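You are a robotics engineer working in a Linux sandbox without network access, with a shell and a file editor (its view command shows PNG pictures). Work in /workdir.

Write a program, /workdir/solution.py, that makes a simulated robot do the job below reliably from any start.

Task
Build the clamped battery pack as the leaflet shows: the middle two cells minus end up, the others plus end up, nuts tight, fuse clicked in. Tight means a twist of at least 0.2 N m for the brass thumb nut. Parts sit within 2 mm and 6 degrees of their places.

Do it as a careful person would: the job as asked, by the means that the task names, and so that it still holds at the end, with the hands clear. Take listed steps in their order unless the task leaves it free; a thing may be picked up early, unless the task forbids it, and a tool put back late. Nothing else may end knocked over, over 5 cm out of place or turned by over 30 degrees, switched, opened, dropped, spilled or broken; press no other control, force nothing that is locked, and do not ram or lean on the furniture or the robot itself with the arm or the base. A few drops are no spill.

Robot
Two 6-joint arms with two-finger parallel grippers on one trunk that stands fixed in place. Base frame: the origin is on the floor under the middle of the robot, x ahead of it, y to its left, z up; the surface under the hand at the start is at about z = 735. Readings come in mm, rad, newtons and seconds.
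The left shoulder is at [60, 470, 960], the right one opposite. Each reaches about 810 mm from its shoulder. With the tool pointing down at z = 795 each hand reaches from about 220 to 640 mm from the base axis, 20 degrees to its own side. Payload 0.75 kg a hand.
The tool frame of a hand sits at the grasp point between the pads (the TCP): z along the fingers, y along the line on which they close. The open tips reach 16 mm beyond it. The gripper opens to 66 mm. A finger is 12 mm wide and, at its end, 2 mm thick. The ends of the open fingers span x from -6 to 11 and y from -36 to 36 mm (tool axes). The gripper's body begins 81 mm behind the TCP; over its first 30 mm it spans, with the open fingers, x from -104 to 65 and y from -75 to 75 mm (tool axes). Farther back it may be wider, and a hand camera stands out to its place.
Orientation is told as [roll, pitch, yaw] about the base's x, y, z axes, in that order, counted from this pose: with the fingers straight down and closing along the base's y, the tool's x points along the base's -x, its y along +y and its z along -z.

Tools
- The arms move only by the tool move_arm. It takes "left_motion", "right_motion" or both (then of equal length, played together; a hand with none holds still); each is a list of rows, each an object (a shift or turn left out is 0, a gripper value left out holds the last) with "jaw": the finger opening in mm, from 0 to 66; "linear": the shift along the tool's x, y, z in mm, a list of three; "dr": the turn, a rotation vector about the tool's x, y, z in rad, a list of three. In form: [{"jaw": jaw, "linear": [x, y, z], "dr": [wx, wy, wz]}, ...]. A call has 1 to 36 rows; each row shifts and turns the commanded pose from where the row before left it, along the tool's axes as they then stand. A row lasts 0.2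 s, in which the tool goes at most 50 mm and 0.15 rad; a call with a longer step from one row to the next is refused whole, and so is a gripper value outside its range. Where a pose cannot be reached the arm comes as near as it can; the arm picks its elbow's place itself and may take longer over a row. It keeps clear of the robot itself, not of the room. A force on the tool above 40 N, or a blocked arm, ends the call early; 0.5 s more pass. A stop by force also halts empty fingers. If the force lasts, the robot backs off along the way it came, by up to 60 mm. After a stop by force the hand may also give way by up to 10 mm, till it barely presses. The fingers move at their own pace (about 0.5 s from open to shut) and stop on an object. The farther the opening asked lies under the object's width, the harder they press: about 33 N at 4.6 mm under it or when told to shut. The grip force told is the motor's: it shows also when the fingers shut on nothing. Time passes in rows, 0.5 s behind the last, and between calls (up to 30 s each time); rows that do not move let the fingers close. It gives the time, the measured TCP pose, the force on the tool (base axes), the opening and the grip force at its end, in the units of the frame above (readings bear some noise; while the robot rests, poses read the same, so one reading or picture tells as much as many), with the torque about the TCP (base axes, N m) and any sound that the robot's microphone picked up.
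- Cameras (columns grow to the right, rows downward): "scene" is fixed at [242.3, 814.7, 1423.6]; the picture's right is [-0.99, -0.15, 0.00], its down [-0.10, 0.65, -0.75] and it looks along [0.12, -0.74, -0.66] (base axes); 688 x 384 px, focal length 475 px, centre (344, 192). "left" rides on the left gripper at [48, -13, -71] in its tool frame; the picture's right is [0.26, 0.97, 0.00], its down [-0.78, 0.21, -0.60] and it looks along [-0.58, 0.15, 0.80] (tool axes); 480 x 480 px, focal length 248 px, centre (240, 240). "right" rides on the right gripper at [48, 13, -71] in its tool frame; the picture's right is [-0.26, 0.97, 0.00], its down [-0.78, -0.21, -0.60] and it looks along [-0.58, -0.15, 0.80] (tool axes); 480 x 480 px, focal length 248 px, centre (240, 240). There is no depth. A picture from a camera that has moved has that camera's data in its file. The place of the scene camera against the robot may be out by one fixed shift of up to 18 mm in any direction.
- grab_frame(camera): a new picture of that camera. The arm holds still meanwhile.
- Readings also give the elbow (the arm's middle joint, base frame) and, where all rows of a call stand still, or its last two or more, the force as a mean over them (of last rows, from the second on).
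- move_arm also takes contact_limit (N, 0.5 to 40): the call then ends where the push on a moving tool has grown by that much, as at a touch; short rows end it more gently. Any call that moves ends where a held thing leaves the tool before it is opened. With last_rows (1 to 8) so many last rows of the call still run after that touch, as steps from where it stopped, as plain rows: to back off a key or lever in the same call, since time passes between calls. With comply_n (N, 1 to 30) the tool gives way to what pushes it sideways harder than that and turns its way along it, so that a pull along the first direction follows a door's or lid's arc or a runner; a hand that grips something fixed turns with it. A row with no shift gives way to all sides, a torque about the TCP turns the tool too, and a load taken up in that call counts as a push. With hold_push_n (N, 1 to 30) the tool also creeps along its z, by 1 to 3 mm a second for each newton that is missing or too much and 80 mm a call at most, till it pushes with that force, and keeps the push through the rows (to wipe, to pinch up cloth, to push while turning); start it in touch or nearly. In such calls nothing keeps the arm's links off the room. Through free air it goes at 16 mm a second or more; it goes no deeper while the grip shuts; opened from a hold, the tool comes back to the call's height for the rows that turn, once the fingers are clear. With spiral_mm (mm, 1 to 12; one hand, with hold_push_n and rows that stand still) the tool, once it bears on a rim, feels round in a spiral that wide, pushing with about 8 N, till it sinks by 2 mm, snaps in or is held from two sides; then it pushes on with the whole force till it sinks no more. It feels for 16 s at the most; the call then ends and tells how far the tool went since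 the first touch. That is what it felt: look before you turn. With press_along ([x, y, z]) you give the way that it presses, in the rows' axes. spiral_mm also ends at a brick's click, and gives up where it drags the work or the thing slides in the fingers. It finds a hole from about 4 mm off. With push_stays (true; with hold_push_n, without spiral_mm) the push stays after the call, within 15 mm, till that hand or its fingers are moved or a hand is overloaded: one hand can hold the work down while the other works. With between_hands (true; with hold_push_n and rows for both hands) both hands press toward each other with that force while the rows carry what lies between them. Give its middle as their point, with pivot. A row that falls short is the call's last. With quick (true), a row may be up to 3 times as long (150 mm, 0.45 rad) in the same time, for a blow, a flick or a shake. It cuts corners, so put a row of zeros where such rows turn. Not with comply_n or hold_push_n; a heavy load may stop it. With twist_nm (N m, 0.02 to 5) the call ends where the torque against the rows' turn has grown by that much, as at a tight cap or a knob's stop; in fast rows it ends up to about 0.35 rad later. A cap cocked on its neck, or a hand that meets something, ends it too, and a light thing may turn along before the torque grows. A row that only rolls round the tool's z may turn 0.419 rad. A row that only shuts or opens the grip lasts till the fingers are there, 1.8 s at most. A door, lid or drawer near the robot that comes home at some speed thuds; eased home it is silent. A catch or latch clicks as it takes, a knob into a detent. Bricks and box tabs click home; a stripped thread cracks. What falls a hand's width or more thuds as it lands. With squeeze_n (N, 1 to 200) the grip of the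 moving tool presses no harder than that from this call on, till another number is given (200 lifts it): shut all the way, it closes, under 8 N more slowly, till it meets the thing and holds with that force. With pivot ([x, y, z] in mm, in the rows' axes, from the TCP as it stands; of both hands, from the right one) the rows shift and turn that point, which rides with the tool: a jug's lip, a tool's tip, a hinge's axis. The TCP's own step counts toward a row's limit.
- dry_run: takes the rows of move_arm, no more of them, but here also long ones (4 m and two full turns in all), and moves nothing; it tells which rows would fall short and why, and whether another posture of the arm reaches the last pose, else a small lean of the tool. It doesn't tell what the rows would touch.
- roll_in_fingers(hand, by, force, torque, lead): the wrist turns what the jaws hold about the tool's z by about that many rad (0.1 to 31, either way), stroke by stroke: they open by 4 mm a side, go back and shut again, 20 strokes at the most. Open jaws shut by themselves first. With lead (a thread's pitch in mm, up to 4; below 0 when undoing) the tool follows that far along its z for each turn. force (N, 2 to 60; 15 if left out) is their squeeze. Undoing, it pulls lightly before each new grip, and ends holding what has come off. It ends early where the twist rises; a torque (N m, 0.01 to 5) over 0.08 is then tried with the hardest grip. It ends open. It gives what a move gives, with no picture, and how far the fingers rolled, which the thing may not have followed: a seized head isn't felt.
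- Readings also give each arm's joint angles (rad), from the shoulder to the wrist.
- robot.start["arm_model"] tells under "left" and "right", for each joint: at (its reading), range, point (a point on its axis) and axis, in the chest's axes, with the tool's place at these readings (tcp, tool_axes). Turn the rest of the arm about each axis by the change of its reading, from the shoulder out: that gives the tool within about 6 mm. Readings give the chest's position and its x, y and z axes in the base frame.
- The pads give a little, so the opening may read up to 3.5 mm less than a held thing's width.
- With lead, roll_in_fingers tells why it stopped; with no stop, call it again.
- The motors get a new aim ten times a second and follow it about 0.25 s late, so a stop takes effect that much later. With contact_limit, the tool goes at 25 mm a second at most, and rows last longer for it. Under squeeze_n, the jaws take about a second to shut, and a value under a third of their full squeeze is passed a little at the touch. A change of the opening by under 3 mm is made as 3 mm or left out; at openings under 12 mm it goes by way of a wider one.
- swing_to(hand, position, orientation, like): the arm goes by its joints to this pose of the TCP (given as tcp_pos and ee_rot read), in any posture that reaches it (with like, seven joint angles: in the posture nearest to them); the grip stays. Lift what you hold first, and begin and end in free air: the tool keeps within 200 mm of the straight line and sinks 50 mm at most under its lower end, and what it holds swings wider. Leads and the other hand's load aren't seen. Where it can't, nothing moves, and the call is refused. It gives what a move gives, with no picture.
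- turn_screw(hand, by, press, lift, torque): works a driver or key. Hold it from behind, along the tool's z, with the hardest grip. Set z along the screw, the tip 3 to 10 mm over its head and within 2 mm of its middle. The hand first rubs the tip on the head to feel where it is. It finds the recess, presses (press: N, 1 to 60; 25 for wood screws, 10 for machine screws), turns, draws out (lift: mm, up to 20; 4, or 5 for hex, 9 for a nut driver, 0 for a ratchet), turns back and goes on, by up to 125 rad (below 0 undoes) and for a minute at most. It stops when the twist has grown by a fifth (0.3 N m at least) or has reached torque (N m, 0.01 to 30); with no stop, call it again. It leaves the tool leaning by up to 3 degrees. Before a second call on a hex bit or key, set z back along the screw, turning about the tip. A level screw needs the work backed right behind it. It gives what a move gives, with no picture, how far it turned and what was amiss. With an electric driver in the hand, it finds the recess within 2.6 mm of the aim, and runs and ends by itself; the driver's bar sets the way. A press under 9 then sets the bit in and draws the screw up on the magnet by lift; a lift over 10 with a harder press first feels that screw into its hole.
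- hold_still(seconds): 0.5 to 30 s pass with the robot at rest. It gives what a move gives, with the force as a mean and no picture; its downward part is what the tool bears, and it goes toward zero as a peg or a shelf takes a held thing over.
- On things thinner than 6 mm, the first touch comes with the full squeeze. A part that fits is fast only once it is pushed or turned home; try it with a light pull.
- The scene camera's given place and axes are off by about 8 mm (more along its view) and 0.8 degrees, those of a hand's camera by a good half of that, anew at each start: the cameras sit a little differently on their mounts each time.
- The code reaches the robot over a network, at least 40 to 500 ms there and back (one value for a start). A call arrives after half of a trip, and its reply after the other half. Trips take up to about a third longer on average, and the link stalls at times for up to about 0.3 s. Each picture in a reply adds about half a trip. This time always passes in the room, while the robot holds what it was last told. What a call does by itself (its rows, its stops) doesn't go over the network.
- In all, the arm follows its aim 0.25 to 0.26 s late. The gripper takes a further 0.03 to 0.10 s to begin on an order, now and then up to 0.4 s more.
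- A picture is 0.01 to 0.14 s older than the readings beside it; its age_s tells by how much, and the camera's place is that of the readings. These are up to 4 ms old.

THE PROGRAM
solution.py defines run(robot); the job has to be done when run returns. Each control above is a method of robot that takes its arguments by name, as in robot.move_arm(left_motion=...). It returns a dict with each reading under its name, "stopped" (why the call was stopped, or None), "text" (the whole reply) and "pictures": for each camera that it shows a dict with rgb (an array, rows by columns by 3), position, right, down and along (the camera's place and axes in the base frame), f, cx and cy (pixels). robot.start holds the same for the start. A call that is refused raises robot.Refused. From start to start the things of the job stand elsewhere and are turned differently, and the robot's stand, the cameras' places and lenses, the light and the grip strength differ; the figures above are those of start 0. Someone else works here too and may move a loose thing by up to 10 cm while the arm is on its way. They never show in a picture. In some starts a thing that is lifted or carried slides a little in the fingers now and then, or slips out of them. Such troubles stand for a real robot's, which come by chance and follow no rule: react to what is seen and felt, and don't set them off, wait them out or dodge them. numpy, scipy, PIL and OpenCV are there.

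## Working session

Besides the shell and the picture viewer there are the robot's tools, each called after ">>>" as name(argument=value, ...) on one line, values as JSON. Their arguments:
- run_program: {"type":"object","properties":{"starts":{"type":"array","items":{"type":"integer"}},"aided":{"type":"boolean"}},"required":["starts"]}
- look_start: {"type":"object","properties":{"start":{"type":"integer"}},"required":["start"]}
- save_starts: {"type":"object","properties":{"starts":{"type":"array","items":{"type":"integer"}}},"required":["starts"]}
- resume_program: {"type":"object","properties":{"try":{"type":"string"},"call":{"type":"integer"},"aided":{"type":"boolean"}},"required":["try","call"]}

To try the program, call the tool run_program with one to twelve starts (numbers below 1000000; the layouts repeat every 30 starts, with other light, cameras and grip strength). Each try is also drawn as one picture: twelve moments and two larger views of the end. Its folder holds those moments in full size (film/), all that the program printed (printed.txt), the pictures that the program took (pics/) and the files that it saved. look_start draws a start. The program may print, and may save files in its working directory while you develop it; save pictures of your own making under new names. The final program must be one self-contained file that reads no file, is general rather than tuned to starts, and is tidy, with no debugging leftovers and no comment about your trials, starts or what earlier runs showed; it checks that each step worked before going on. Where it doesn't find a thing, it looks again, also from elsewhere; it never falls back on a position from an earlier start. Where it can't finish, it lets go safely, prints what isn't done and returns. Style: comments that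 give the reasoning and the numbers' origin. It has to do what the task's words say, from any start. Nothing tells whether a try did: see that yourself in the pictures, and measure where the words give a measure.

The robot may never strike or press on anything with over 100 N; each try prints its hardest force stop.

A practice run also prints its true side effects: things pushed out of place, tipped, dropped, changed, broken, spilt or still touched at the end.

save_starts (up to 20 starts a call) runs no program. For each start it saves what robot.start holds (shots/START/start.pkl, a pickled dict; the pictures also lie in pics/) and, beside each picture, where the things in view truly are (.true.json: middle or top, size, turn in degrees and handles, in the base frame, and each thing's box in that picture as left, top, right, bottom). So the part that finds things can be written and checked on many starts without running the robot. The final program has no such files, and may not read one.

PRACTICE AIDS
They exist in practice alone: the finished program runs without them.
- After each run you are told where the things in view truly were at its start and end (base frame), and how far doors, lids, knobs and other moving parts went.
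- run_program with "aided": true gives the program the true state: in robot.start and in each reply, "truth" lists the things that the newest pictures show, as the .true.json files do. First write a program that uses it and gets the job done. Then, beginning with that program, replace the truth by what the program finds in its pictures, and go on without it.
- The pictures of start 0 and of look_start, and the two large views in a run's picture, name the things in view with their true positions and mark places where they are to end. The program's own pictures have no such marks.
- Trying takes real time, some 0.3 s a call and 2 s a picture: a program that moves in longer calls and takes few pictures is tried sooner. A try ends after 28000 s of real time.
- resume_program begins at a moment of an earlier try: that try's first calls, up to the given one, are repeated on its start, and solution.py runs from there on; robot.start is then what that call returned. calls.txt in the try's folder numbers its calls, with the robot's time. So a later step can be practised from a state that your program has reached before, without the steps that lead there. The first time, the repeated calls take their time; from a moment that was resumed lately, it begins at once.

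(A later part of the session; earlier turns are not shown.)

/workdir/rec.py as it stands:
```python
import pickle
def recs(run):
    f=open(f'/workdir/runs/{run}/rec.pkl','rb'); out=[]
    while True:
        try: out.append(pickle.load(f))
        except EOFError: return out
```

>>> run_program(starts=[161,162,163,164,165,166,167,168,169,170,171,172], aided=true)

```text
start 161: the program ran to its end; ended at 1698 s after 915 calls; force stops 0; side effects: none; picture: runs/044_start161/film.png
truly, at the start (base frame, mm): pack base middle [402.0, 33.0, 786.0], turned -179.0 degrees; narrow copper plate middle [309.0, 361.0, 749.0], turned -90.0 degrees; wide copper plate middle [309.0, 311.0, 749.0], turned -90.0 degrees; wide copper plate middle [308.0, 243.0, 749.0], turned -90.0 degrees; narrow copper plate middle [308.0, 189.0, 749.0], turned -90.0 degrees; lower cell frame middle [404.0, 337.0, 741.0], turned 85.0 degrees; pack cell middle [285.0, -44.0, 771.0], turned -94.0 degrees; pack cell middle [324.0, -89.0, 771.0], turned -94.0 degrees; pack cell middle [280.0, -128.0, 771.0], turned -94.0 degrees; pack cell middle [327.0, -47.0, 771.0], turned -94.0 degrees; pack cell middle [282.0, -86.0, 771.0], turned -94.0 degrees; pack cell middle [322.0, -131.0, 771.0], turned -94.0 degrees; spacer sleeve middle [530.0, 222.0, 758.0], turned 34.0 degrees; spacer sleeve middle [354.0, 126.0, 758.0], turned -29.0 degrees; upper cell frame middle [507.0, 338.0, 740.0], turned -109.0 degrees; terminal plate middle [556.0, 101.0, 744.0], turned -23.0 degrees
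truly, at the end (base frame, mm): pack base middle [301.0, 73.0, 786.0], turned 86.0 degrees; lower cell frame middle [302.0, 72.0, 755.0], turned 86.0 degrees; spacer sleeve middle [298.0, 23.0, 784.0], turned -40.0 degrees; upper cell frame middle [302.0, 72.0, 811.0], turned 86.0 degrees; terminal plate middle [301.0, 73.0, 827.0], turned 85.0 degrees; brass thumb nut middle [298.0, 23.0, 833.0], turned -51.0 degrees; brass thumb nut middle [305.0, 123.0, 832.0], turned 22.0 degrees; yellow fuse middle [301.0, 73.0, 843.0], turned -94.0 degrees; plate rest middle [309.0, 271.0, 741.0], turned 0.0 degrees; cell block middle [303.0, -88.0, 746.0], turned -94.0 degrees; fuse stand middle [496.0, -60.0, 742.0], turned -97.0 degrees; colour filter middle [297.0, 510.0, 751.0], turned -90.0 degrees; lens spray middle [365.0, 540.0, 779.0], turned -90.0 degrees; copper penlight middle [535.0, -290.0, 745.0], turned -87.0 degrees
113  NOT SEATED narrow plate into the base
503  NOT SEATED narrow plate into the upper frame
wall 2765 calls 915 cpu 106 290

start 162: the program ran to its end; ended at 1719 s after 823 calls; force stops 0; side effects: none; picture: runs/044_start162/film.png
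truly, at the start (base frame, mm): pack base middle [279.0, 22.0, 786.0], turned -88.0 degrees; narrow copper plate middle [322.0, 309.0, 749.0], turned -97.0 degrees; wide copper plate middle [316.0, 259.0, 749.0], turned -97.0 degrees; wide copper plate middle [308.0, 192.0, 749.0], turned -97.0 degrees; narrow copper plate middle [301.0, 138.0, 749.0], turned -97.0 degrees; lower cell frame middle [428.0, 199.0, 741.0], turned -80.0 degrees; pack cell middle [430.0, -78.0, 771.0], turned -117.0 degrees; pack cell middle [449.0, -135.0, 771.0], turned -117.0 degrees; pack cell middle [393.0, -153.0, 771.0], turned -117.0 degrees; pack cell middle [468.0, -97.0, 771.0], turned -117.0 degrees; pack cell middle [412.0, -116.0, 771.0], turned -117.0 degrees; pack cell middle [430.0, -172.0, 771.0], turned -117.0 degrees; spacer sleeve middle [448.0, -7.0, 758.0], turned 10.0 degrees; spacer sleeve middle [337.0, -77.0, 758.0], turned -15.0 degrees; upper cell frame middle [556.0, 226.0, 740.0], turned -106.0 degrees; terminal plate middle [494.0, 66.0, 744.0], turned -2.0 degrees
truly, at the end (base frame, mm): pack base middle [280.0, 26.0, 786.0], turned -90.0 degrees; lower cell frame middle [280.0, 26.0, 755.0], turned -90.0 degrees; pack cell middle [268.0, 2.0, 781.0], turned -27.0 degrees; pack cell middle [293.0, 2.0, 781.0], turned -116.0 degrees; spacer sleeve middle [280.0, -24.0, 784.0], turned 14.0 degrees; upper cell frame middle [280.0, 26.0, 811.0], turned -90.0 degrees; terminal plate middle [281.0, 26.0, 827.0], turned -90.0 degrees; brass thumb nut middle [280.0, -24.0, 833.0], turned -87.0 degrees; brass thumb nut middle [280.0, 76.0, 833.0], turned 129.0 degrees; yellow fuse middle [281.0, 25.0, 844.0], turned -91.0 degrees; plate rest middle [312.0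, 219.0, 741.0], turned -7.0 degrees; cell block middle [431.0, -125.0, 746.0], turned -116.0 degrees; swab tube middle [365.0, 375.0, 773.0], turned -90.0 degrees; fuse stand middle [505.0, -255.0, 742.0], turned -90.0 degrees; colour filter middle [297.0, 410.0, 751.0], turned -90.0 degrees; grease pot middle [297.0, 480.0, 753.0], turned -90.0 degrees
wall 2771 calls 823 cpu 110 288

start 163: the program ran to its end; ended at 2109 s after 1126 calls; force stops 0; side effects: none; picture: runs/044_start163/film.png
truly, at the start (base frame, mm): pack base middle [278.0, -37.0, 786.0], turned 96.0 degrees; narrow copper plate middle [347.0, 435.0, 749.0], turned -102.0 degrees; wide copper plate middle [337.0, 386.0, 749.0], turned -102.0 degrees; wide copper plate middle [323.0, 320.0, 749.0], turned -102.0 degrees; narrow copper plate middle [312.0, 267.0, 749.0], turned -102.0 degrees; lower cell frame middle [323.0, 134.0, 741.0], turned 161.0 degrees; pack cell middle [365.0, -10.0, 771.0], turned -80.0 degrees; pack cell middle [414.0, -44.0, 771.0], turned -80.0 degrees; pack cell middle [380.0, -92.0, 771.0], turned -80.0 degrees; pack cell middle [407.0, -2.0, 771.0], turned -80.0 degrees; pack cell middle [373.0, -51.0, 771.0], turned -80.0 degrees; pack cell middle [422.0, -85.0, 771.0], turned -80.0 degrees; spacer sleeve middle [610.0, 367.0, 758.0], turned 153.0 degrees; spacer sleeve middle [430.0, 125.0, 758.0], turned 33.0 degrees; upper cell frame middle [467.0, 408.0, 740.0], turned -94.0 degrees; terminal plate middle [524.0, 184.0, 744.0], turned 51.0 degrees
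truly, at the end (base frame, mm): pack base middle [291.0, -52.0, 786.0], turned -100.0 degrees; lower cell frame middle [291.0, -52.0, 755.0], turned -100.0 degrees; pack cell middle [284.0, -27.0, 781.0], turned -109.0 degrees; pack cell middle [275.0, -74.0, 781.0], turned -76.0 degrees; pack cell middle [280.0, -50.0, 781.0], turned -134.0 degrees; upper cell frame middle [291.0, -53.0, 811.0], turned -100.0 degrees; terminal plate middle [291.0, -53.0, 827.0], turned -100.0 degrees; brass thumb nut middle [282.0, -102.0, 832.0], turned 67.0 degrees; brass thumb nut middle [299.0, -3.0, 833.0], turned 149.0 degrees; yellow fuse middle [291.0, -53.0, 843.0], turned -100.0 degrees; cell block middle [394.0, -46.0, 746.0], turned -80.0 degrees; fuse stand middle [505.0, -105.0, 742.0], turned -90.0 degrees; swab tube middle [365.0, 525.0, 773.0], turned -90.0 degrees; copper penlight middle [535.0, -240.0, 745.0], turned -87.0 degrees; plate rest middle [329.0, 348.0, 741.0], turned -12.0 degrees; lens spray middle [365.0, 590.0, 779.0], turned -90.0 degrees
62  SEARCH fuse
99  RECOVER the left arm stopped in row 8 (left hand): the held thing left the tool; the commanded pos
Trouble: the left arm stopped in row 8 (left hand): the held thing left the tool; the commanded pose is now the measured one.
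107  SEARCH narrow plate
305  RECOVER the cell has slipped out of the fingers
Trouble: the cell has slipped out of the fingers.
311  SEARCH cell
639  SEARCH narrow plate
646  RECOVER no hand can take the narrow plate
Trouble: no hand can take the narrow plate.
654  SEARCH narrow plate
1040  RECOVER the left arm stopped in row 3 (left hand): the held thing left the tool; the commanded pos
Trouble: the left arm stopped in row 3 (left hand): the held thing left the tool; the commanded pose is now the measured one.
wall 3228 calls 1126 cpu 137 288

start 164: the program ran to its end; ended at 1503 s after 836 calls; force stops 0; side effects: none; picture: runs/044_start164/film.png
truly, at the start (base frame, mm): pack base middle [531.0, -2.0, 786.0], turned -103.0 degrees; narrow copper plate middle [338.0, 310.0, 749.0], turned -102.0 degrees; wide copper plate middle [327.0, 262.0, 749.0], turned -102.0 degrees; wide copper plate middle [313.0, 195.0, 749.0], turned -102.0 degrees; narrow copper plate middle [301.0, 142.0, 749.0], turned -102.0 degrees; lower cell frame middle [617.0, 260.0, 741.0], turned 94.0 degrees; pack cell middle [315.0, -128.0, 771.0], turned -93.0 degrees; pack cell middle [355.0, -172.0, 771.0], turned -93.0 degrees; pack cell middle [311.0, -212.0, 771.0], turned -93.0 degrees; pack cell middle [357.0, -130.0, 771.0], turned -93.0 degrees; pack cell middle [313.0, -170.0, 771.0], turned -93.0 degrees; pack cell middle [353.0, -214.0, 771.0], turned -93.0 degrees; spacer sleeve middle [423.0, 187.0, 758.0], turned 30.0 degrees; spacer sleeve middle [592.0, -243.0, 758.0], turned -100.0 degrees; upper cell frame middle [533.0, 189.0, 740.0], turned -82.0 degrees; terminal plate middle [383.0, 13.0, 744.0], turned 37.0 degrees
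truly, at the end (base frame, mm): pack base middle [317.0, 3.0, 786.0], turned 70.0 degrees; lower cell frame middle [318.0, 2.0, 755.0], turned 70.0 degrees; pack cell middle [321.0, -24.0, 781.0], turned -79.0 degrees; spacer sleeve middle [300.0, -44.0, 784.0], turned -31.0 degrees; upper cell frame middle [318.0, 3.0, 811.0], turned 70.0 degrees; terminal plate middle [317.0, 3.0, 827.0], turned 70.0 degrees; brass thumb nut middle [334.0, 50.0, 833.0], turned -96.0 degrees; brass thumb nut middle [300.0, -44.0, 833.0], turned 41.0 degrees; yellow fuse middle [316.0, 3.0, 843.0], turned -109.0 degrees; plate rest middle [319.0, 222.0, 741.0], turned -12.0 degrees; cell block middle [334.0, -171.0, 746.0], turned -93.0 degrees; swab tube middle [365.0, 375.0, 773.0], turned -90.0 degrees; fuse stand middle [579.0, -159.0, 742.0], turned -124.0 degrees; colour filter middle [297.0, 410.0, 751.0], turned -90.0 degrees; copper penlight middle [535.0, -390.0, 745.0], turned -87.0 degrees; lens spray middle [365.0, 440.0, 779.0], turned -90.0 degrees
71  RECOVER the right arm stopped in row 11 (right hand): the held thing left the tool; the commanded 
Trouble: the right arm stopped in row 11 (right hand): the held thing left the tool; the commanded pose is now the measured one.
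71  SEARCH terminal plate
wall 2480 calls 836 cpu 135 290

start 165: the program ran to its end; ended at 1696 s after 955 calls; force stops 0; side effects: none; picture: runs/044_start165/film.png
truly, at the start (base frame, mm): pack base middle [462.0, 99.0, 786.0], turned -179.0 degrees; narrow copper plate middle [294.0, 395.0, 749.0], turned -83.0 degrees; wide copper plate middle [300.0, 346.0, 749.0], turned -83.0 degrees; wide copper plate middle [308.0, 278.0, 749.0], turned -83.0 degrees; narrow copper plate middle [314.0, 224.0, 749.0], turned -83.0 degrees; lower cell frame middle [284.0, 83.0, 741.0], turned 90.0 degrees; pack cell middle [360.0, -25.0, 771.0], turned -102.0 degrees; pack cell middle [393.0, -75.0, 771.0], turned -102.0 degrees; pack cell middle [343.0, -107.0, 771.0], turned -102.0 degrees; pack cell middle [401.0, -34.0, 771.0], turned -102.0 degrees; pack cell middle [351.0, -66.0, 771.0], turned -102.0 degrees; pack cell middle [384.0, -116.0, 771.0], turned -102.0 degrees; spacer sleeve middle [282.0, -87.0, 758.0], turned -180.0 degrees; spacer sleeve middle [371.0, 213.0, 758.0], turned 161.0 degrees; upper cell frame middle [465.0, 305.0, 740.0], turned -127.0 degrees; terminal plate middle [580.0, 137.0, 744.0], turned -102.0 degrees
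truly, at the end (base frame, mm): pack base middle [311.0, 56.0, 786.0], turned 65.0 degrees; lower cell frame middle [311.0, 56.0, 755.0], turned -116.0 degrees; pack cell middle [311.0, 84.0, 781.0], turned -132.0 degrees; pack cell middle [300.0, 61.0, 781.0], turned -104.0 degrees; pack cell middle [289.0, 40.0, 781.0], turned -127.0 degrees; spacer sleeve middle [332.0, 102.0, 784.0], turned 139.0 degrees; spacer sleeve middle [290.0, 11.0, 784.0], turned 137.0 degrees; upper cell frame middle [311.0, 57.0, 811.0], turned 65.0 degrees; terminal plate middle [310.0, 56.0, 827.0], turned 65.0 degrees; brass thumb nut middle [290.0, 11.0, 833.0], turned 175.0 degrees; brass thumb nut middle [332.0, 101.0, 833.0], turned -65.0 degrees; yellow fuse middle [310.0, 56.0, 843.0], turned -115.0 degrees; cell block middle [372.0, -70.0, 746.0], turned -102.0 degrees; plate rest middle [304.0, 306.0, 741.0], turned 7.0 degrees; swab tube middle [365.0, 475.0, 773.0], turned -90.0 degrees; copper penlight middle [535.0, -290.0, 745.0], turned -87.0 degrees
177  NOT SEATED wide plate into the base
wall 2723 calls 955 cpu 120 290

start 166: the program ran to its end; ended at 1859 s after 927 calls; force stops 0; side effects: none; picture: runs/044_start166/film.png
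truly, at the start (base frame, mm): pack base middle [402.0, 87.0, 786.0], turned -162.0 degrees; narrow copper plate middle [339.0, 389.0, 749.0], turned -88.0 degrees; wide copper plate middle [340.0, 339.0, 749.0], turned -88.0 degrees; wide copper plate middle [342.0, 271.0, 749.0], turned -88.0 degrees; narrow copper plate middle [344.0, 217.0, 749.0], turned -88.0 degrees; lower cell frame middle [429.0, 259.0, 741.0], turned -87.0 degrees; pack cell middle [338.0, -69.0, 771.0], turned -95.0 degrees; pack cell middle [376.0, -115.0, 771.0], turned -95.0 degrees; pack cell middle [330.0, -153.0, 771.0], turned -95.0 degrees; pack cell middle [379.0, -73.0, 771.0], turned -95.0 degrees; pack cell middle [334.0, -111.0, 771.0], turned -95.0 degrees; pack cell middle [372.0, -156.0, 771.0], turned -95.0 degrees; spacer sleeve middle [297.0, -10.0, 758.0], turned 126.0 degrees; spacer sleeve middle [485.0, -95.0, 758.0], turned 84.0 degrees; upper cell frame middle [545.0, 297.0, 740.0], turned -104.0 degrees; terminal plate middle [557.0, 95.0, 744.0], turned -97.0 degrees
truly, at the end (base frame, mm): pack base middle [345.0, 50.0, 786.0], turned -85.0 degrees; lower cell frame middle [345.0, 50.0, 755.0], turned -85.0 degrees; pack cell middle [331.0, 73.0, 781.0], turned -131.0 degrees; pack cell middle [355.0, 75.0, 781.0], turned -88.0 degrees; spacer sleeve middle [341.0, 99.0, 784.0], turned 21.0 degrees; spacer sleeve middle [349.0, 0.0, 784.0], turned 148.0 degrees; upper cell frame middle [345.0, 50.0, 811.0], turned -85.0 degrees; terminal plate middle [345.0, 50.0, 827.0], turned -85.0 degrees; brass thumb nut middle [341.0, 100.0, 833.0], turned -98.0 degrees; brass thumb nut middle [349.0, 0.0, 833.0], turned -127.0 degrees; yellow fuse middle [345.0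, 50.0, 843.0], turned 95.0 degrees; cell block middle [355.0, -114.0, 746.0], turned -95.0 degrees; plate rest middle [342.0, 299.0, 741.0], turned 2.0 degrees; fuse stand middle [453.0, -153.0, 742.0], turned -89.0 degrees; swab tube middle [365.0, 475.0, 773.0], turned -90.0 degrees; copper penlight middle [535.0, -290.0, 745.0], turned -87.0 degrees
531  SEARCH terminal plate
627  RECOVER the nut sits askew in the fingers
Trouble: the nut sits askew in the fingers.
wall 2903 calls 927 cpu 122 513

start 167: the program ran to its end; ended at 1851 s after 963 calls; force stops 0; side effects: none; picture: runs/044_start167/film.png
truly, at the start (base frame, mm): pack base middle [445.0, 100.0, 786.0], turned -90.0 degrees; narrow copper plate middle [302.0, 332.0, 749.0], turned -94.0 degrees; wide copper plate middle [299.0, 282.0, 749.0], turned -94.0 degrees; wide copper plate middle [293.0, 214.0, 749.0], turned -94.0 degrees; narrow copper plate middle [289.0, 160.0, 749.0], turned -94.0 degrees; lower cell frame middle [412.0, 343.0, 741.0], turned -98.0 degrees; pack cell middle [327.0, 30.0, 771.0], turned -101.0 degrees; pack cell middle [360.0, -19.0, 771.0], turned -101.0 degrees; pack cell middle [311.0, -53.0, 771.0], turned -101.0 degrees; pack cell middle [368.0, 22.0, 771.0], turned -101.0 degrees; pack cell middle [319.0, -12.0, 771.0], turned -101.0 degrees; pack cell middle [352.0, -61.0, 771.0], turned -101.0 degrees; spacer sleeve middle [314.0, 105.0, 758.0], turned -3.0 degrees; spacer sleeve middle [368.0, 180.0, 758.0], turned 156.0 degrees; upper cell frame middle [536.0, 290.0, 740.0], turned -64.0 degrees; terminal plate middle [554.0, 136.0, 744.0], turned 100.0 degrees
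truly, at the end (base frame, mm): pack base middle [444.0, 69.0, 786.0], turned -91.0 degrees; lower cell frame middle [444.0, 69.0, 755.0], turned 89.0 degrees; pack cell middle [432.0, 70.0, 781.0], turned 100.0 degrees; pack cell middle [432.0, 45.0, 781.0], turned 56.0 degrees; pack cell middle [432.0, 93.0, 781.0], turned 71.0 degrees; spacer sleeve middle [443.0, 20.0, 784.0], turned -75.0 degrees; upper cell frame middle [443.0, 69.0, 811.0], turned -91.0 degrees; terminal plate middle [444.0, 69.0, 827.0], turned -91.0 degrees; brass thumb nut middle [443.0, 19.0, 832.0], turned 84.0 degrees; brass thumb nut middle [444.0, 119.0, 833.0], turned -22.0 degrees; cell block middle [340.0, -16.0, 746.0], turned -101.0 degrees; fuse stand middle [505.0, -155.0, 742.0], turned -90.0 degrees; plate rest middle [296.0, 242.0, 741.0], turned -4.0 degrees; copper penlight middle [535.0, -290.0, 745.0], turned -87.0 degrees; swab tube middle [365.0, 475.0, 773.0], turned -90.0 degrees; blue shipping box left front ear middle [354.0, -389.0, 736.0], turned to -0.0 degrees (shut 90.0, open 0.0)
truly, parts that move: blue shipping box left front ear turns from 90 (shut) to 0 (open) degrees: -0 at the start, -0 to -0 on the way, -0 at the end
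516  RECOVER the left arm stopped in row 5 (left hand): the held thing left the tool; the commanded pos
Trouble: the left arm stopped in row 5 (left hand): the held thing left the tool; the commanded pose is now the measured one.
523  SEARCH narrow plate
wall 3059 calls 963 cpu 132 290

start 168: the program ran to its end; ended at 2097 s after 1008 calls; force stops 0; side effects: none; picture: runs/044_start168/film.png
truly, at the start (base frame, mm): pack base middle [331.0, 78.0, 786.0], turned -16.0 degrees; narrow copper plate middle [283.0, 391.0, 749.0], turned -76.0 degrees; wide copper plate middle [295.0, 342.0, 749.0], turned -76.0 degrees; wide copper plate middle [312.0, 276.0, 749.0], turned -76.0 degrees; narrow copper plate middle [325.0, 224.0, 749.0], turned -76.0 degrees; lower cell frame middle [589.0, 251.0, 741.0], turned 94.0 degrees; pack cell middle [319.0, -62.0, 771.0], turned -94.0 degrees; pack cell middle [358.0, -107.0, 771.0], turned -94.0 degrees; pack cell middle [313.0, -146.0, 771.0], turned -94.0 degrees; pack cell middle [361.0, -65.0, 771.0], turned -94.0 degrees; pack cell middle [316.0, -104.0, 771.0], turned -94.0 degrees; pack cell middle [354.0, -149.0, 771.0], turned -94.0 degrees; spacer sleeve middle [263.0, 0.0, 758.0], turned 101.0 degrees; spacer sleeve middle [360.0, 155.0, 758.0], turned 32.0 degrees; upper cell frame middle [476.0, 279.0, 740.0], turned -119.0 degrees; terminal plate middle [497.0, 101.0, 744.0], turned 146.0 degrees
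truly, at the end (base frame, mm): pack base middle [333.0, 57.0, 786.0], turned -111.0 degrees; lower cell frame middle [334.0, 57.0, 755.0], turned 69.0 degrees; pack cell middle [346.0, 52.0, 781.0], turned 125.0 degrees; pack cell middle [354.0, 74.0, 781.0], turned -122.0 degrees; pack cell middle [336.0, 30.0, 781.0], turned -145.0 degrees; spacer sleeve middle [315.0, 10.0, 784.0], turned -21.0 degrees; upper cell frame middle [334.0, 57.0, 811.0], turned -111.0 degrees; terminal plate middle [334.0, 57.0, 827.0], turned -111.0 degrees; brass thumb nut middle [351.0, 103.0, 833.0], turned -177.0 degrees; brass thumb nut middle [315.0, 10.0, 833.0], turned 157.0 degrees; yellow fuse middle [334.0, 56.0, 843.0], turned 69.0 degrees; cell block middle [337.0, -107.0, 746.0], turned -95.0 degrees; plate rest middle [305.0, 303.0, 741.0], turned 14.0 degrees; fuse stand middle [453.0, -108.0, 742.0], turned -104.0 degrees; swab tube middle [365.0, 475.0, 773.0], turned -90.0 degrees; copper penlight middle [535.0, -290.0, 745.0], turned -87.0 degrees
518  NOT SEATED wide plate into the upper frame
530  RECOVER the left arm stopped in row 5 (left hand): the held thing left the tool; the commanded pos
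Trouble: the left arm stopped in row 5 (left hand): the held thing left the tool; the commanded pose is now the measured one.
546  NOT SEATED wide plate into the upper frame
546  SEARCH wide plate
610  NOT SEATED narrow plate into the upper frame
wall 3172 calls 1008 cpu 124 289

start 169: the program ran to its end; ended at 1554 s after 891 calls; force stops 0; side effects: none; picture: runs/044_start169/film.png
truly, at the start (base frame, mm): pack base middle [481.0, -109.0, 786.0], turned 86.0 degrees; narrow copper plate middle [331.0, 284.0, 749.0], turned -87.0 degrees; wide copper plate middle [333.0, 234.0, 749.0], turned -87.0 degrees; wide copper plate middle [336.0, 166.0, 749.0], turned -87.0 degrees; narrow copper plate middle [339.0, 112.0, 749.0], turned -87.0 degrees; lower cell frame middle [356.0, -8.0, 741.0], turned 49.0 degrees; pack cell middle [326.0, -163.0, 771.0], turned -97.0 degrees; pack cell middle [363.0, -209.0, 771.0], turned -97.0 degrees; pack cell middle [316.0, -246.0, 771.0], turned -97.0 degrees; pack cell middle [368.0, -168.0, 771.0], turned -97.0 degrees; pack cell middle [321.0, -204.0, 771.0], turned -97.0 degrees; pack cell middle [358.0, -251.0, 771.0], turned -97.0 degrees; spacer sleeve middle [551.0, 186.0, 758.0], turned -53.0 degrees; spacer sleeve middle [420.0, -100.0, 758.0], turned 21.0 degrees; upper cell frame middle [449.0, 255.0, 740.0], turned -126.0 degrees; terminal plate middle [599.0, 51.0, 744.0], turned -3.0 degrees
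truly, at the end (base frame, mm): pack base middle [326.0, -19.0, 786.0], turned -113.0 degrees; lower cell frame middle [327.0, -19.0, 755.0], turned -113.0 degrees; pack cell middle [326.0, 8.0, 781.0], turned -99.0 degrees; pack cell middle [307.0, -36.0, 781.0], turned -86.0 degrees; pack cell middle [316.0, -15.0, 781.0], turned -120.0 degrees; spacer sleeve middle [345.0, 27.0, 784.0], turned 33.0 degrees; upper cell frame middle [327.0, -19.0, 811.0], turned -113.0 degrees; terminal plate middle [327.0, -19.0, 827.0], turned -113.0 degrees; brass thumb nut middle [346.0, 27.0, 833.0], turned 178.0 degrees; brass thumb nut middle [307.0, -65.0, 833.0], turned -33.0 degrees; yellow fuse middle [327.0, -19.0, 843.0], turned 68.0 degrees; plate rest middle [335.0, 194.0, 741.0], turned 2.0 degrees; cell block middle [342.0, -207.0, 746.0], turned -97.0 degrees; swab tube middle [365.0, 375.0, 773.0], turned -90.0 degrees; colour filter middle [297.0, 410.0, 751.0], turned -90.0 degrees; fuse stand middle [505.0, -255.0, 742.0], turned -90.0 degrees
wall 2576 calls 891 cpu 129 289

start 170: the program ran to its end; ended at 1597 s after 920 calls; force stops 0; side effects: none; picture: runs/044_start170/film.png
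truly, at the start (base frame, mm): pack base middle [381.0, 89.0, 786.0], turned 153.0 degrees; narrow copper plate middle [374.0, 371.0, 749.0], turned -104.0 degrees; wide copper plate middle [362.0, 323.0, 749.0], turned -104.0 degrees; wide copper plate middle [346.0, 257.0, 749.0], turned -104.0 degrees; narrow copper plate middle [333.0, 204.0, 749.0], turned -104.0 degrees; lower cell frame middle [476.0, 285.0, 741.0], turned -82.0 degrees; pack cell middle [335.0, -57.0, 771.0], turned -74.0 degrees; pack cell middle [387.0, -85.0, 771.0], turned -74.0 degrees; pack cell middle [358.0, -137.0, 771.0], turned -74.0 degrees; pack cell middle [376.0, -45.0, 771.0], turned -74.0 degrees; pack cell middle [347.0, -97.0, 771.0], turned -74.0 degrees; pack cell middle [399.0, -126.0, 771.0], turned -74.0 degrees; spacer sleeve middle [543.0, 5.0, 758.0], turned 124.0 degrees; spacer sleeve middle [500.0, -101.0, 758.0], turned -101.0 degrees; upper cell frame middle [605.0, 279.0, 740.0], turned -84.0 degrees; terminal plate middle [580.0, 106.0, 744.0], turned -89.0 degrees
truly, at the end (base frame, mm): pack base middle [339.0, 69.0, 786.0], turned 89.0 degrees; lower cell frame middle [339.0, 69.0, 755.0], turned -90.0 degrees; pack cell middle [351.0, 92.0, 781.0], turned -73.0 degrees; pack cell middle [327.0, 92.0, 781.0], turned -75.0 degrees; spacer sleeve middle [339.0, 119.0, 783.0], turned 82.0 degrees; spacer sleeve middle [339.0, 19.0, 784.0], turned -62.0 degrees; upper cell frame middle [339.0, 69.0, 811.0], turned 90.0 degrees; terminal plate middle [338.0, 70.0, 827.0], turned 90.0 degrees; brass thumb nut middle [338.0, 19.0, 833.0], turned 126.0 degrees; brass thumb nut middle [339.0, 119.0, 832.0], turned 173.0 degrees; yellow fuse middle [338.0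, 70.0, 843.0], turned 91.0 degrees; cell block middle [367.0, -91.0, 746.0], turned -74.0 degrees; plate rest middle [353.0, 284.0, 741.0], turned -14.0 degrees; fuse stand middle [555.0, -205.0, 742.0], turned -90.0 degrees; swab tube middle [415.0, 425.0, 773.0], turned -90.0 degrees; blue shipping box left front ear middle [404.0, -439.0, 736.0], turned to -0.0 degrees (shut 90.0, open 0.0)
truly, parts that move: blue shipping box left front ear turns from 90 (shut) to 0 (open) degrees: -0 at the start, -0 to -0 on the way, -0 at the end
62  SEARCH fuse
533  NOT SEATED narrow plate into the upper frame
wall 2541 calls 920 cpu 112 289

start 171: the program ran to its end; ended at 1556 s after 887 calls; force stops 0; side effects: none; picture: runs/044_start171/film.png
truly, at the start (base frame, mm): pack base middle [508.0, 1.0, 786.0], turned 8.0 degrees; narrow copper plate middle [284.0, 277.0, 749.0], turned -84.0 degrees; wide copper plate middle [289.0, 227.0, 749.0], turned -84.0 degrees; wide copper plate middle [295.0, 160.0, 749.0], turned -84.0 degrees; narrow copper plate middle [301.0, 106.0, 749.0], turned -84.0 degrees; lower cell frame middle [410.0, 142.0, 741.0], turned -78.0 degrees; pack cell middle [337.0, -74.0, 771.0], turned -110.0 degrees; pack cell middle [363.0, -127.0, 771.0], turned -110.0 degrees; pack cell middle [309.0, -153.0, 771.0], turned -110.0 degrees; pack cell middle [377.0, -88.0, 771.0], turned -110.0 degrees; pack cell middle [323.0, -113.0, 771.0], turned -110.0 degrees; pack cell middle [348.0, -167.0, 771.0], turned -110.0 degrees; spacer sleeve middle [542.0, -139.0, 758.0], turned 96.0 degrees; spacer sleeve middle [486.0, -97.0, 758.0], turned 143.0 degrees; upper cell frame middle [504.0, 209.0, 740.0],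 turned -97.0 degrees; terminal plate middle [604.0, 218.0, 744.0], turned -90.0 degrees
truly, at the end (base frame, mm): pack base middle [364.0, 31.0, 786.0], turned -111.0 degrees; lower cell frame middle [365.0, 31.0, 755.0], turned -111.0 degrees; pack cell middle [362.0, 58.0, 781.0], turned -155.0 degrees; pack cell middle [345.0, 13.0, 781.0], turned -36.0 degrees; pack cell middle [354.0, 35.0, 781.0], turned -63.0 degrees; spacer sleeve middle [382.0, 78.0, 784.0], turned 88.0 degrees; upper cell frame middle [365.0, 31.0, 811.0], turned -111.0 degrees; terminal plate middle [365.0, 31.0, 827.0], turned -111.0 degrees; brass thumb nut middle [347.0, -16.0, 833.0], turned 151.0 degrees; brass thumb nut middle [382.0, 78.0, 833.0], turned 2.0 degrees; yellow fuse middle [365.0, 31.0, 843.0], turned -111.0 degrees; plate rest middle [293.0, 187.0, 741.0], turned 6.0 degrees; cell block middle [343.0, -120.0, 746.0], turned -110.0 degrees; copper penlight middle [535.0, -390.0, 745.0], turned -87.0 degrees; fuse stand middle [613.0, -205.0, 742.0], turned -65.0 degrees; blue shipping box left side middle [441.0, -489.0, 736.0], turned to 0.0 degrees (shut 90.0, open 0.0)
truly, parts that move: blue shipping box left side turns from 90 (shut) to 0 (open) degrees: 0 at the start, 0 to 0 on the way, 0 at the end
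wall 2642 calls 887 cpu 116 288

start 172: the program ran to its end; ended at 1812 s after 980 calls; force stops 0; side effects: none; picture: runs/044_start172/film.png
truly, at the start (base frame, mm): pack base middle [372.0, 19.0, 786.0], turned -41.0 degrees; narrow copper plate middle [310.0, 319.0, 749.0], turned -97.0 degrees; wide copper plate middle [304.0, 270.0, 749.0], turned -97.0 degrees; wide copper plate middle [296.0, 202.0, 749.0], turned -97.0 degrees; narrow copper plate middle [290.0, 149.0, 749.0], turned -97.0 degrees; lower cell frame middle [403.0, 170.0, 741.0], turned -108.0 degrees; pack cell middle [319.0, -123.0, 771.0], turned -60.0 degrees; pack cell middle [376.0, -139.0, 771.0], turned -60.0 degrees; pack cell middle [360.0, -196.0, 771.0], turned -60.0 degrees; pack cell middle [355.0, -102.0, 771.0], turned -60.0 degrees; pack cell middle [340.0, -159.0, 771.0], turned -60.0 degrees; pack cell middle [397.0, -175.0, 771.0], turned -60.0 degrees; spacer sleeve middle [262.0, -184.0, 758.0], turned 142.0 degrees; spacer sleeve middle [274.0, 17.0, 758.0], turned 11.0 degrees; upper cell frame middle [560.0, 225.0, 740.0], turned -116.0 degrees; terminal plate middle [523.0, -31.0, 744.0], turned -6.0 degrees
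truly, at the end (base frame, mm): pack base middle [331.0, 0.0, 786.0], turned -113.0 degrees; lower cell frame middle [331.0, -1.0, 755.0], turned 67.0 degrees; pack cell middle [329.0, 26.0, 781.0], turned -79.0 degrees; pack cell middle [311.0, -19.0, 781.0], turned -79.0 degrees; pack cell middle [320.0, 3.0, 781.0], turned -12.0 degrees; spacer sleeve middle [350.0, 46.0, 784.0], turned 100.0 degrees; upper cell frame middle [331.0, -1.0, 811.0], turned -113.0 degrees; terminal plate middle [332.0, -1.0, 827.0], turned -113.0 degrees; brass thumb nut middle [311.0, -46.0, 833.0], turned -72.0 degrees; brass thumb nut middle [351.0, 46.0, 833.0], turned -3.0 degrees; yellow fuse middle [332.0, -1.0, 843.0], turned 68.0 degrees; cell block middle [358.0, -149.0, 746.0], turned -60.0 degrees; fuse stand middle [505.0, -205.0, 742.0], turned -90.0 degrees; plate rest middle [299.0, 230.0, 741.0], turned -7.0 degrees; copper penlight middle [535.0, -340.0, 745.0], turned -87.0 degrees; blue shipping box left front ear middle [354.0, -439.0, 736.0], turned to -0.0 degrees (shut 90.0, open 0.0)
truly, parts that move: blue shipping box left front ear turns from 90 (shut) to 0 (open) degrees: -0 at the start, -0 to -0 on the way, -0 at the end
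928 TIGHT 0.26
wall 3208 calls 980 cpu 146 289
```

```bash
cd /workdir; python3 chk.py 044 2>&1 | cut -c1-220; grep -H -E "TIGHT|snap" runs/044*/log.txt | cut -c10-110; tail -22 runs/044_start167/log.txt | cut -c1-150
```

```text
044_start161 brass (50, 0, 833) unseen; yellow(0, 0, 843) unseen
044_start162 brass (-50, 0, 833) unseen; brass (50, 0, 833) unseen; yellow(0, 0, 843) unseen
044_start163 brass (-50, 0, 833) unseen; brass (50, 0, 833) unseen; yellow(0, 0, 843) unseen
044_start164 brass (-50, 0, 833) unseen; brass (50, 0, 833) unseen; yellow(0, 0, 843) unseen
044_start165 brass (-50, 0, 833) unseen; brass (50, 0, 833) unseen; yellow(0, 0, 843) unseen
044_start166 brass (-50, 0, 833) unseen; brass (50, 0, 833) unseen; yellow(0, 0, 843) unseen
044_start167 brass (-50, 0, 833) unseen; brass (50, 0, 833) unseen; yellow(0, 0, 843) unseen
044_start168 wide c(-12, 0, 816) [-0.1  0.7  0. ] y0.0 t180 @676; yellow(0, 0, 843) unseen
044_start169 brass (50, 0, 833) unseen; yellow(0, 0, 843) unseen
044_start170 brass (-50, 0, 833) unseen; brass (50, 0, 833) unseen; yellow(0, 0, 843) unseen
044_start171 brass (-50, 0, 833) unseen; brass (50, 0, 833) unseen; yellow(0, 0, 843) unseen
044_start172 brass (-50, 0, 833) unseen; brass (50, 0, 833) unseen; yellow(0, 0, 843) unseen
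start161/log.txt: 880   1640 TIGHT 0.27
start161/log.txt: 904   1677 NOTE heard move_arm snap
start161/log.txt: 904   1677   push -17.00 [-0.6,0.4,0.2] F [4.8,9.7,22.5] snap
start161/log.txt: 905   1678   push 0.00 [-0.5,0.4,0.3] F [-1.6,-2.3,-1.6] snap
start162/log.txt: 770   1599 TIGHT 0.31
start162/log.txt: 813   1696 NOTE heard move_arm snap
start162/log.txt: 813   1696   push -17.00 [0.4,0.7,-0.] F [0.1,0.2,20.6] snap
start162/log.txt: 814   1698   push 0.00 [0.7,2.5,1.2] F [-12.7,13.4,-6.5] snap
start163/log.txt:1090   2037 TIGHT 0.27
start163/log.txt:1115   2088 NOTE heard move_arm snap
start163/log.txt:1115   2088   push -10.00 [0.3,0.3,0.3] F [-6.9,-8.8,16.5] snap
start163/log.txt:1116   2089   push 0.00 [0.3,0.2,0.2] F [-5.8,-3.7,-1.1] snap
start164/log.txt: 800   1438 TIGHT 0.31
start164/log.txt: 825   1483 NOTE heard move_arm snap
start164/log.txt: 825   1483   push -17.00 [-0.1,-0.2,-1.] F [0.,2.,17.5] snap
start164/log.txt: 826   1484   push 0.00 [-0.1,-0.1,-0.6] F [2.4,5.4,0.4] snap
start165/log.txt: 917   1620 TIGHT 0.33
start165/log.txt: 944   1673 NOTE heard move_arm snap
start165/log.txt: 944   1673   push -17.00 [0.5,0.3,0.1] F [-0.8,-4.9,18.8] snap
start165/log.txt: 945   1674   push 0.00 [0.4,1.5,0.4] F [-2.3,-14.7,-7.8] snap
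start166/log.txt: 891   1783 TIGHT 0.31
start166/log.txt: 916   1835 NOTE heard move_arm snap
start166/log.txt: 916   1835   push -10.00 [0.9,-0.1,-0.5] F [-2.3,-4.9,10.3] snap
start166/log.txt: 917   1836   push 0.00 [0.9,-0.5,-0.6] F [-7.8,-11.5,-8.3] snap
start167/log.txt: 920   1753 TIGHT 0.31
start167/log.txt: 951   1826 NOTE heard move_arm snap
start167/log.txt: 951   1826   push -17.00 [-0.,0.3,0.] F [-2.3,-9.2,18.7] snap
start167/log.txt: 952   1827   push 0.00 [-0.3,0.2,-0.1] F [-1.7,-3.3,0.3] snap
start168/log.txt: 969   2015 TIGHT 0.31
start168/log.txt: 997   2073 NOTE heard move_arm snap
start168/log.txt: 997   2073   push -10.00 [0.8,-0.5,1.3] F [5.,8.5,18.2] snap
start168/log.txt: 998   2075   push 0.00 [1.3,-0.7,1.6] F [-4.7,-10.,-8.1] snap
start169/log.txt: 840   1457 TIGHT 0.31
start169/log.txt: 880   1534 NOTE heard move_arm snap
start169/log.txt: 880   1534   push -10.00 [-0.1,0.5,0.2] F [-0.8,-1.9,15.] snap
start169/log.txt: 881   1534   push 0.00 [-0.1,0.5,0.2] F [0.9,0.8,-1.5] snap
start170/log.txt: 885   1534 TIGHT 0.33
start170/log.txt: 909   1577 NOTE heard move_arm snap
start170/log.txt: 909   1577   push -17.00 [-0.6,-1.,0.2] F [0.1,-5.1,19.] snap
start170/log.txt: 910   1578   push 0.00 [-0.6,-1.,0.4] F [1.4,1.,-2.2] snap
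start171/log.txt: 852   1499 TIGHT 0.29
start171/log.txt: 875   1534 NOTE heard move_arm snap
start171/log.txt: 875   1534   push -10.00 [0.7,0.5,-0.3] F [3.9,5.8,14.6] snap
start171/log.txt: 876   1535   push 0.00 [0.1,0.3,0.] F [-9.5,-19.2,-8.7] snap
start172/log.txt: 928   1713 TIGHT 0.26
start172/log.txt: 969   1790 NOTE heard move_arm snap
start172/log.txt: 969   1790   push -10.00 [-0.,0.6,-0.4] F [-1.,-1.7,14.2] snap
start172/log.txt: 970   1791   push 0.00 [0.1,0.9,-0.1] F [-0.9,-0.3,0.5] snap
 933   1786   held True fuse:0.91/0.59 [-0.1,-0.1,-0.,-0.4,-0.1,0.3]
 933   1786   vantage [-59.9,-90.1,0.]
 937   1802   held True fuse:0.85/0.59 [0.2,-0.,-0.,-0.2,-0.3,0.3]
 937   1802   pack True fuse:0.85/0.59 term:0.95/0.85 [0.6,-0.9,-0.2,0.4,-0.2,-0.4]
 940   1806   held True fuse:0.99/0.59 [0.1,0.1,-0.1,0.6,-0.3,-0.2]
 940   1806   pack True fuse:0.99/0.59 term:0.94/0.37 [-0.4,0.9,-0.1,-0.,0.,-0.1]
 940   1806   miss [1.4,-1.8,39.5] [0.7,-0.3,0.6]
 942   1809   held True fuse:0.99/0.59 [-0.,0.,-0.1,-0.4,-0.3,-0.2]
 942   1809   pack True fuse:0.99/0.59 term:0.92/0.33 [0.5,-0.1,0.3,0.,-0.,0.2]
 942   1809   miss [-0.,0.2,18.9] [0.7,-0.,-0.3]
 946   1816   land True 4 [-0.4,-0.5,2.] F [1.2,2.3,3.]
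 947   1818   line z112.0 [0.2,-0.3,3.1] F [-0.2,0.1,3.2]
 948   1820   push -5.00 [-0.3,-0.,6.2] F [1.5,0.7,9.1] 
 949   1822   push -3.00 [-0.4,0.2,4.1] F [2.1,8.4,10.6] 
 950   1824   push -10.00 [-0.7,0.1,3.8] F [-2.4,-7.2,14.6] 
 951   1826 NOTE heard move_arm snap
 951   1826   push -17.00 [-0.,0.3,0.] F [-2.3,-9.2,18.7] snap
 952   1827   push 0.00 [-0.3,0.2,-0.1] F [-1.7,-3.3,0.3] snap
 953   1828   grip 49.40 49.00
 955   1831   pack True term:0.93/0.49 term:0.93/0.49 [-0.5,-0.1,-0.4,0.,-0.1,-0.1]
 955   1831   offset fuse fuse:0.80/0.49 [0.5,-0.4,-0.7] [1.2,-0.1,-2.1]
 955   1831 STEP 19  wall 3046 cpu 131
```

View /workdir/runs/044_start167/film.png

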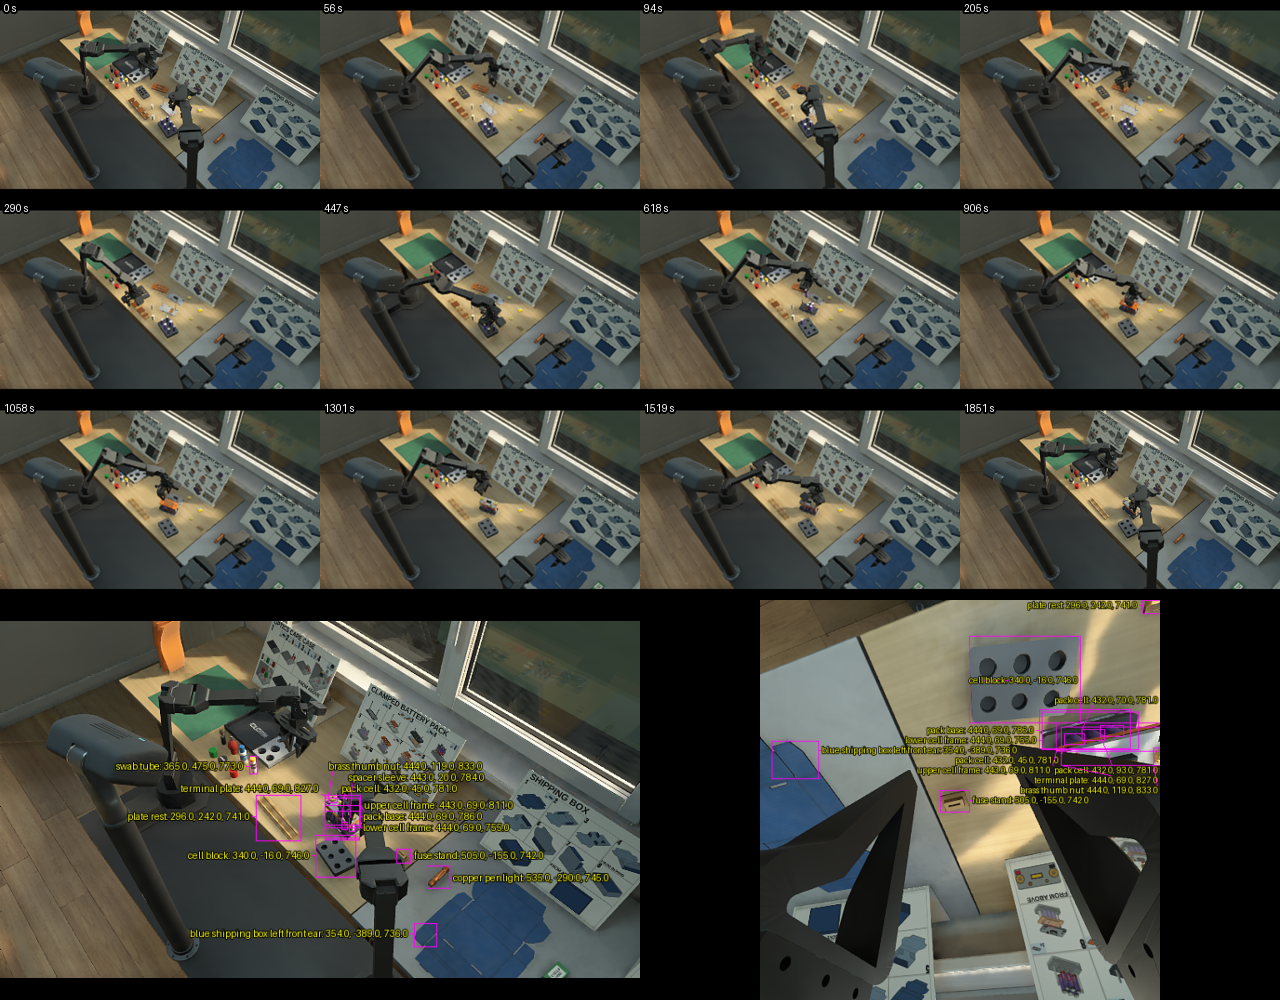

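```bash
cd /workdir
for s in 161 163 172 171; do echo == $s; awk '/ hold /{p=1} /STEP 18/{p=0} p' runs/044_start$s/log.txt | grep -E "twist|hold|RECOVER" | sed -e 's/ F .*//' | cut -c1-150; done
```

```text
== 161
 771   1462  hold right [1.1,2.4,-2.7]
 805   1513   twist 5.13 3 5 10 8 11 10 11 13 12 7 10 8 8 7 12 12 11 12 12 14 18 8 6 18 18 16
 826   1543   twist 2.55 16 24 14 16 28 36 13 15 25 28 27 30 48
 841   1576  hold left [4.3,-2.4,-1.5]
 859   1609   twist 1.56 27 25 18 13 26 23 22 37
 875   1630   twist 1.35 23 9 27 32 12 24 38
== 163
 955   1789  hold left [1.1,-1.2,-3.1]
 989   1840   twist 5.13 3 3 8 7 8 6 4 4 5 10 4 8 5 8 8 8 12 16 14 13 18 24 14 22 27 32
1005   1862   twist 1.16 7 19 23 26 18 30
1019   1895  hold right [3.5,3.9,-0.1]
1040   1933  RECOVER the left arm stopped in row 3 (left hand): the held thing left the tool; the commanded pos
1058   1985  hold right [4.9,2.,0.]
1070   2006   twist 0.59 28 15 1
1085   2026   twist 0.77 30 9 22 33
== 172
 809   1516  hold right [1.2,3.,-2.6]
 837   1561   twist 4.15 4 5 2 5 2 0 8 8 5 4 2 5 1 9 3 9 13 24 25 16 12
 852   1584   twist 0.78 25 11 20 10
 865   1601   twist 0.98 24 4 20 33 14
 878   1619   twist 0.96 4 26 12 20 43
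 891   1650  hold left [3.5,-1.5,-0.1]
 908   1681   twist 1.76 21 23 26 26 28 28 10 30 40
 923   1702   twist 0.96 31 28 13 21 32
== 171
 748   1339  hold right [1.5,1.6,-1.2]
 775   1378   twist 3.94 6 4 5 3 3 5 4 5 6 6 4 7 9 12 12 18 24 28 12 19
 789   1396   twist 0.98 10 26 7 24 12
 805   1416   twist 0.98 13 25 30 23 9
 819   1446  hold left [3.4,-1.4,-0.9]
 847   1488   twist 3.54 17 16 22 4 24 24 28 28 28 17 5 27 24 19 24 18 31 34
```

```bash
cd /workdir; awk '$1>=632 && $1<=675' runs/044_start163/log.txt | cut -c1-140; echo; awk '$1>=1030 && $1<=1045' runs/044_start163/log.txt | cut -c1-160; echo; awk '$1>=612 && $1<=640' runs/044_start166/log.txt | cut -c1-140; echo;  awk '$1>=500 && $1<=570' runs/044_start168/log.txt | grep -v " pack " | cut -c1-140
```

```text
 635   1180   pack True uppe:0.95/0.46 uppe:0.98/0.57 [0.4,0.1,-0.2,-0.,-0.,0.]
 635   1180   pack True wide:0.96/0.75 uppe:0.79/0.64 [-0.8,0.2,1.,-0.,-0.,0.1]
 635   1180   pack True wide:1.00/0.75 uppe:0.86/0.68 [0.2,-0.,0.6,0.1,-0.1,-0.1]
 635   1180   offset wide plate wide:0.95/0.76 [0.2,0.7,0.4] [4.2,0.,-0.]
 635   1180 STEP 13 narrow plate into the upper frame wall 1651 cpu 117
 635   1180  pick narrow plate [326.6,231.6,737.] left cost 3.61 w 46.00 lean 10 to [290.1,-77.5,821.1]
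 639   1193  FORGET narrow plate [326.6,231.6,737.]
 639   1193   picked False narr:0.27/1.00 [0.,0.,0.]
 639   1193  SEARCH narrow plate
 646   1209  FORGET narrow plate [328.8,227.6,733.8]
 646   1209  RECOVER no hand can take the narrow plate
 654   1236  FINDPACK [0.1,-0.2,-0.5,-0.1,-0.2,-0.]
 654   1236  SEARCH narrow plate
 663   1264  pick narrow plate [325.,228.8,738.7] left cost 5.02 w 46.00 lean 24 to [290.,-77.4,820.7]
 669   1278   land True 3 [-0.3,0.1,0.4] F [1.2,-2.7,3.2]
 670   1280   grip 0.00 44.90
 671   1280   held True narr:0.90/1.00 [0.2,-0.1,0.1,0.,0.3,-0.]
 672   1282   picked True narr:0.90/1.00 [0.9,-0.1,3.1]
 673   1282   held True narr:0.90/1.00 [-0.,-0.,-0.,-0.1,0.1,-0.]
 673   1282   vantage [29.6,-90.1,0.]

1033   1920 !! move_arm stopped in row 3 (left hand): the held thing left the tool; the commanded pose is now the measured one 
1034   1922   grip 34.80 35.00
1036   1924  letup [294.1,-104.,843.5] F [0.1,0.4,20.9]
1039   1932   grip 44.80 44.90
1040   1933   grip 44.80 44.90
1040   1933  RECOVER the left arm stopped in row 3 (left hand): the held thing left the tool; the commanded pos

 612   1212   line z3.2 [0.5,3.1,2.] F [-11.6,-13.1,5.2]
 614   1215   grip 44.70 45.20
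 616   1217  pick nut [505.7,-95.6,742.] right cost 0.82 w 24.80 lean 0 to [345.9,-2.4,831.9]
 620   1229   land True 1 [0.6,0.3,1.1] F [-4.1,-2.8,1.8]
 621   1231   grip 0.00 23.60
 622   1231   held True nut:0.68/0.89 [0.1,-0.,0.2,-0.,0.1,0.]
 623   1233   picked True nut:0.68/0.89 [0.7,-0.,0.6]
 624   1233   held False nut:0.57/0.88 [0.,0.,0.,-0.,-0.,0.]
 624   1233   vantage [-20.8,63.8,0.]
 627   1239   held False nut:0.57/0.88 [0.,0.,0.,-0.,-0.,0.]
 627   1239   pack True term:0.87/0.71 rods:0.92/0.20 [-0.6,0.4,-0.1,0.,0.2,0.1]
 627   1239  RECOVER the nut sits askew in the fingers
 627   1239  set_down [493.,-88.,735.] -113
 630   1244   held True nut:0.65/0.88 [0.1,0.1,0.,0.1,-0.1,-0.]
 632   1249   line z2.1 [-0.8,-0.,2.2] F [-14.3,-12.2,6.9]
 634   1252   grip 45.10 45.40

 505   1033   land True 6 [-0.3,-0.2,-0.9] F [2.,-3.7,7.1]
 507   1035   held True narr:0.65/1.00 [0.,0.,-0.1,-0.1,0.,-0.]
 507   1035   miss [0.1,0.1,8.4] [0.2,2.4,-0.1]
 508   1037   grip 66.00 65.80
 518   1067   offset wide plate wide:1.00/0.76 [-1.1,-0.2,0.7] [0.3,-1.7,0.]
 518   1067  NOT SEATED wide plate into the upper frame
 518   1067   offset narrow plate narr:1.00/0.86 [-0.1,0.3,-0.3] [0.2,-0.1,0.4]
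 518   1067  pick wide plate [344.4,68.1,819.5] left cost 2.26 w 46.00 lean 0 to [344.2,67.,822.5]
 522   1078   land True 1 [0.4,-0.2,0.2] F [0.2,-1.6,3.8]
 523   1080   grip 0.00 45.10
 524   1080   held True wide:0.82/0.75 [-2.1,0.2,0.8,-0.,0.5,0.]
 525   1083   picked True wide:0.82/0.75 [-1.8,-0.2,-1.7]
 526   1083   held True wide:0.88/1.00 [-0.,-0.1,0.5,0.1,2.8,-0.2]
 526   1083   vantage [-22.1,55.8,0.]
 529   1088   held True wide:0.88/1.00 [-0.,0.,0.3,-0.1,0.4,-0.]
 530   1091 !! move_arm stopped in row 5 (left hand): the held thing left the tool; the commanded pose is now the measured one 
 530   1091  RECOVER the left arm stopped in row 5 (left hand): the held thing left the tool; the commanded pos
 530   1091  FORGET wide plate [343.3,65.,865.2]
 536   1106  FINDPACK [0.3,-0.1,-0.7,0.,-0.1,-0.1]
 546   1141   offset wide plate wide:0.66/1.00 None None
 546   1141  FORGET wide plate [343.4,67.4,815.6]
 546   1141  NOT SEATED wide plate into the upper frame
 546   1141  SEARCH wide plate
 552   1159  pick wide plate [254.6,82.2,737.] right cost 17.10 w 45.00 lean 0 to [445.,-28.,735.]
 558   1184   land True 2 [0.1,0.5,0.6] F [-6.2,-16.3,3.3]
 559   1186   grip 0.00 44.00
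 560   1186   held True wide:0.95/1.00 [-0.2,-0.,-0.2,0.3,1.,0.1]
 561   1189   picked True wide:0.95/1.00 [4.1,1.8,-0.7]
 561   1189  set_down [445.,-28.,735.] 135
 564   1198   held True wide:0.93/1.00 [0.1,-0.1,2.7,-0.1,-0.9,0.1]
 566   1202   line z1.9 [2.1,2.8,1.2] F [-12.9,-14.1,2.]
 568   1205   grip 65.50 65.10
 570   1207  pick wide plate [447.1,-24.6,737.] right cost 5.09 w 46.00 lean 10 to [343.4,67.4,820.6]
```

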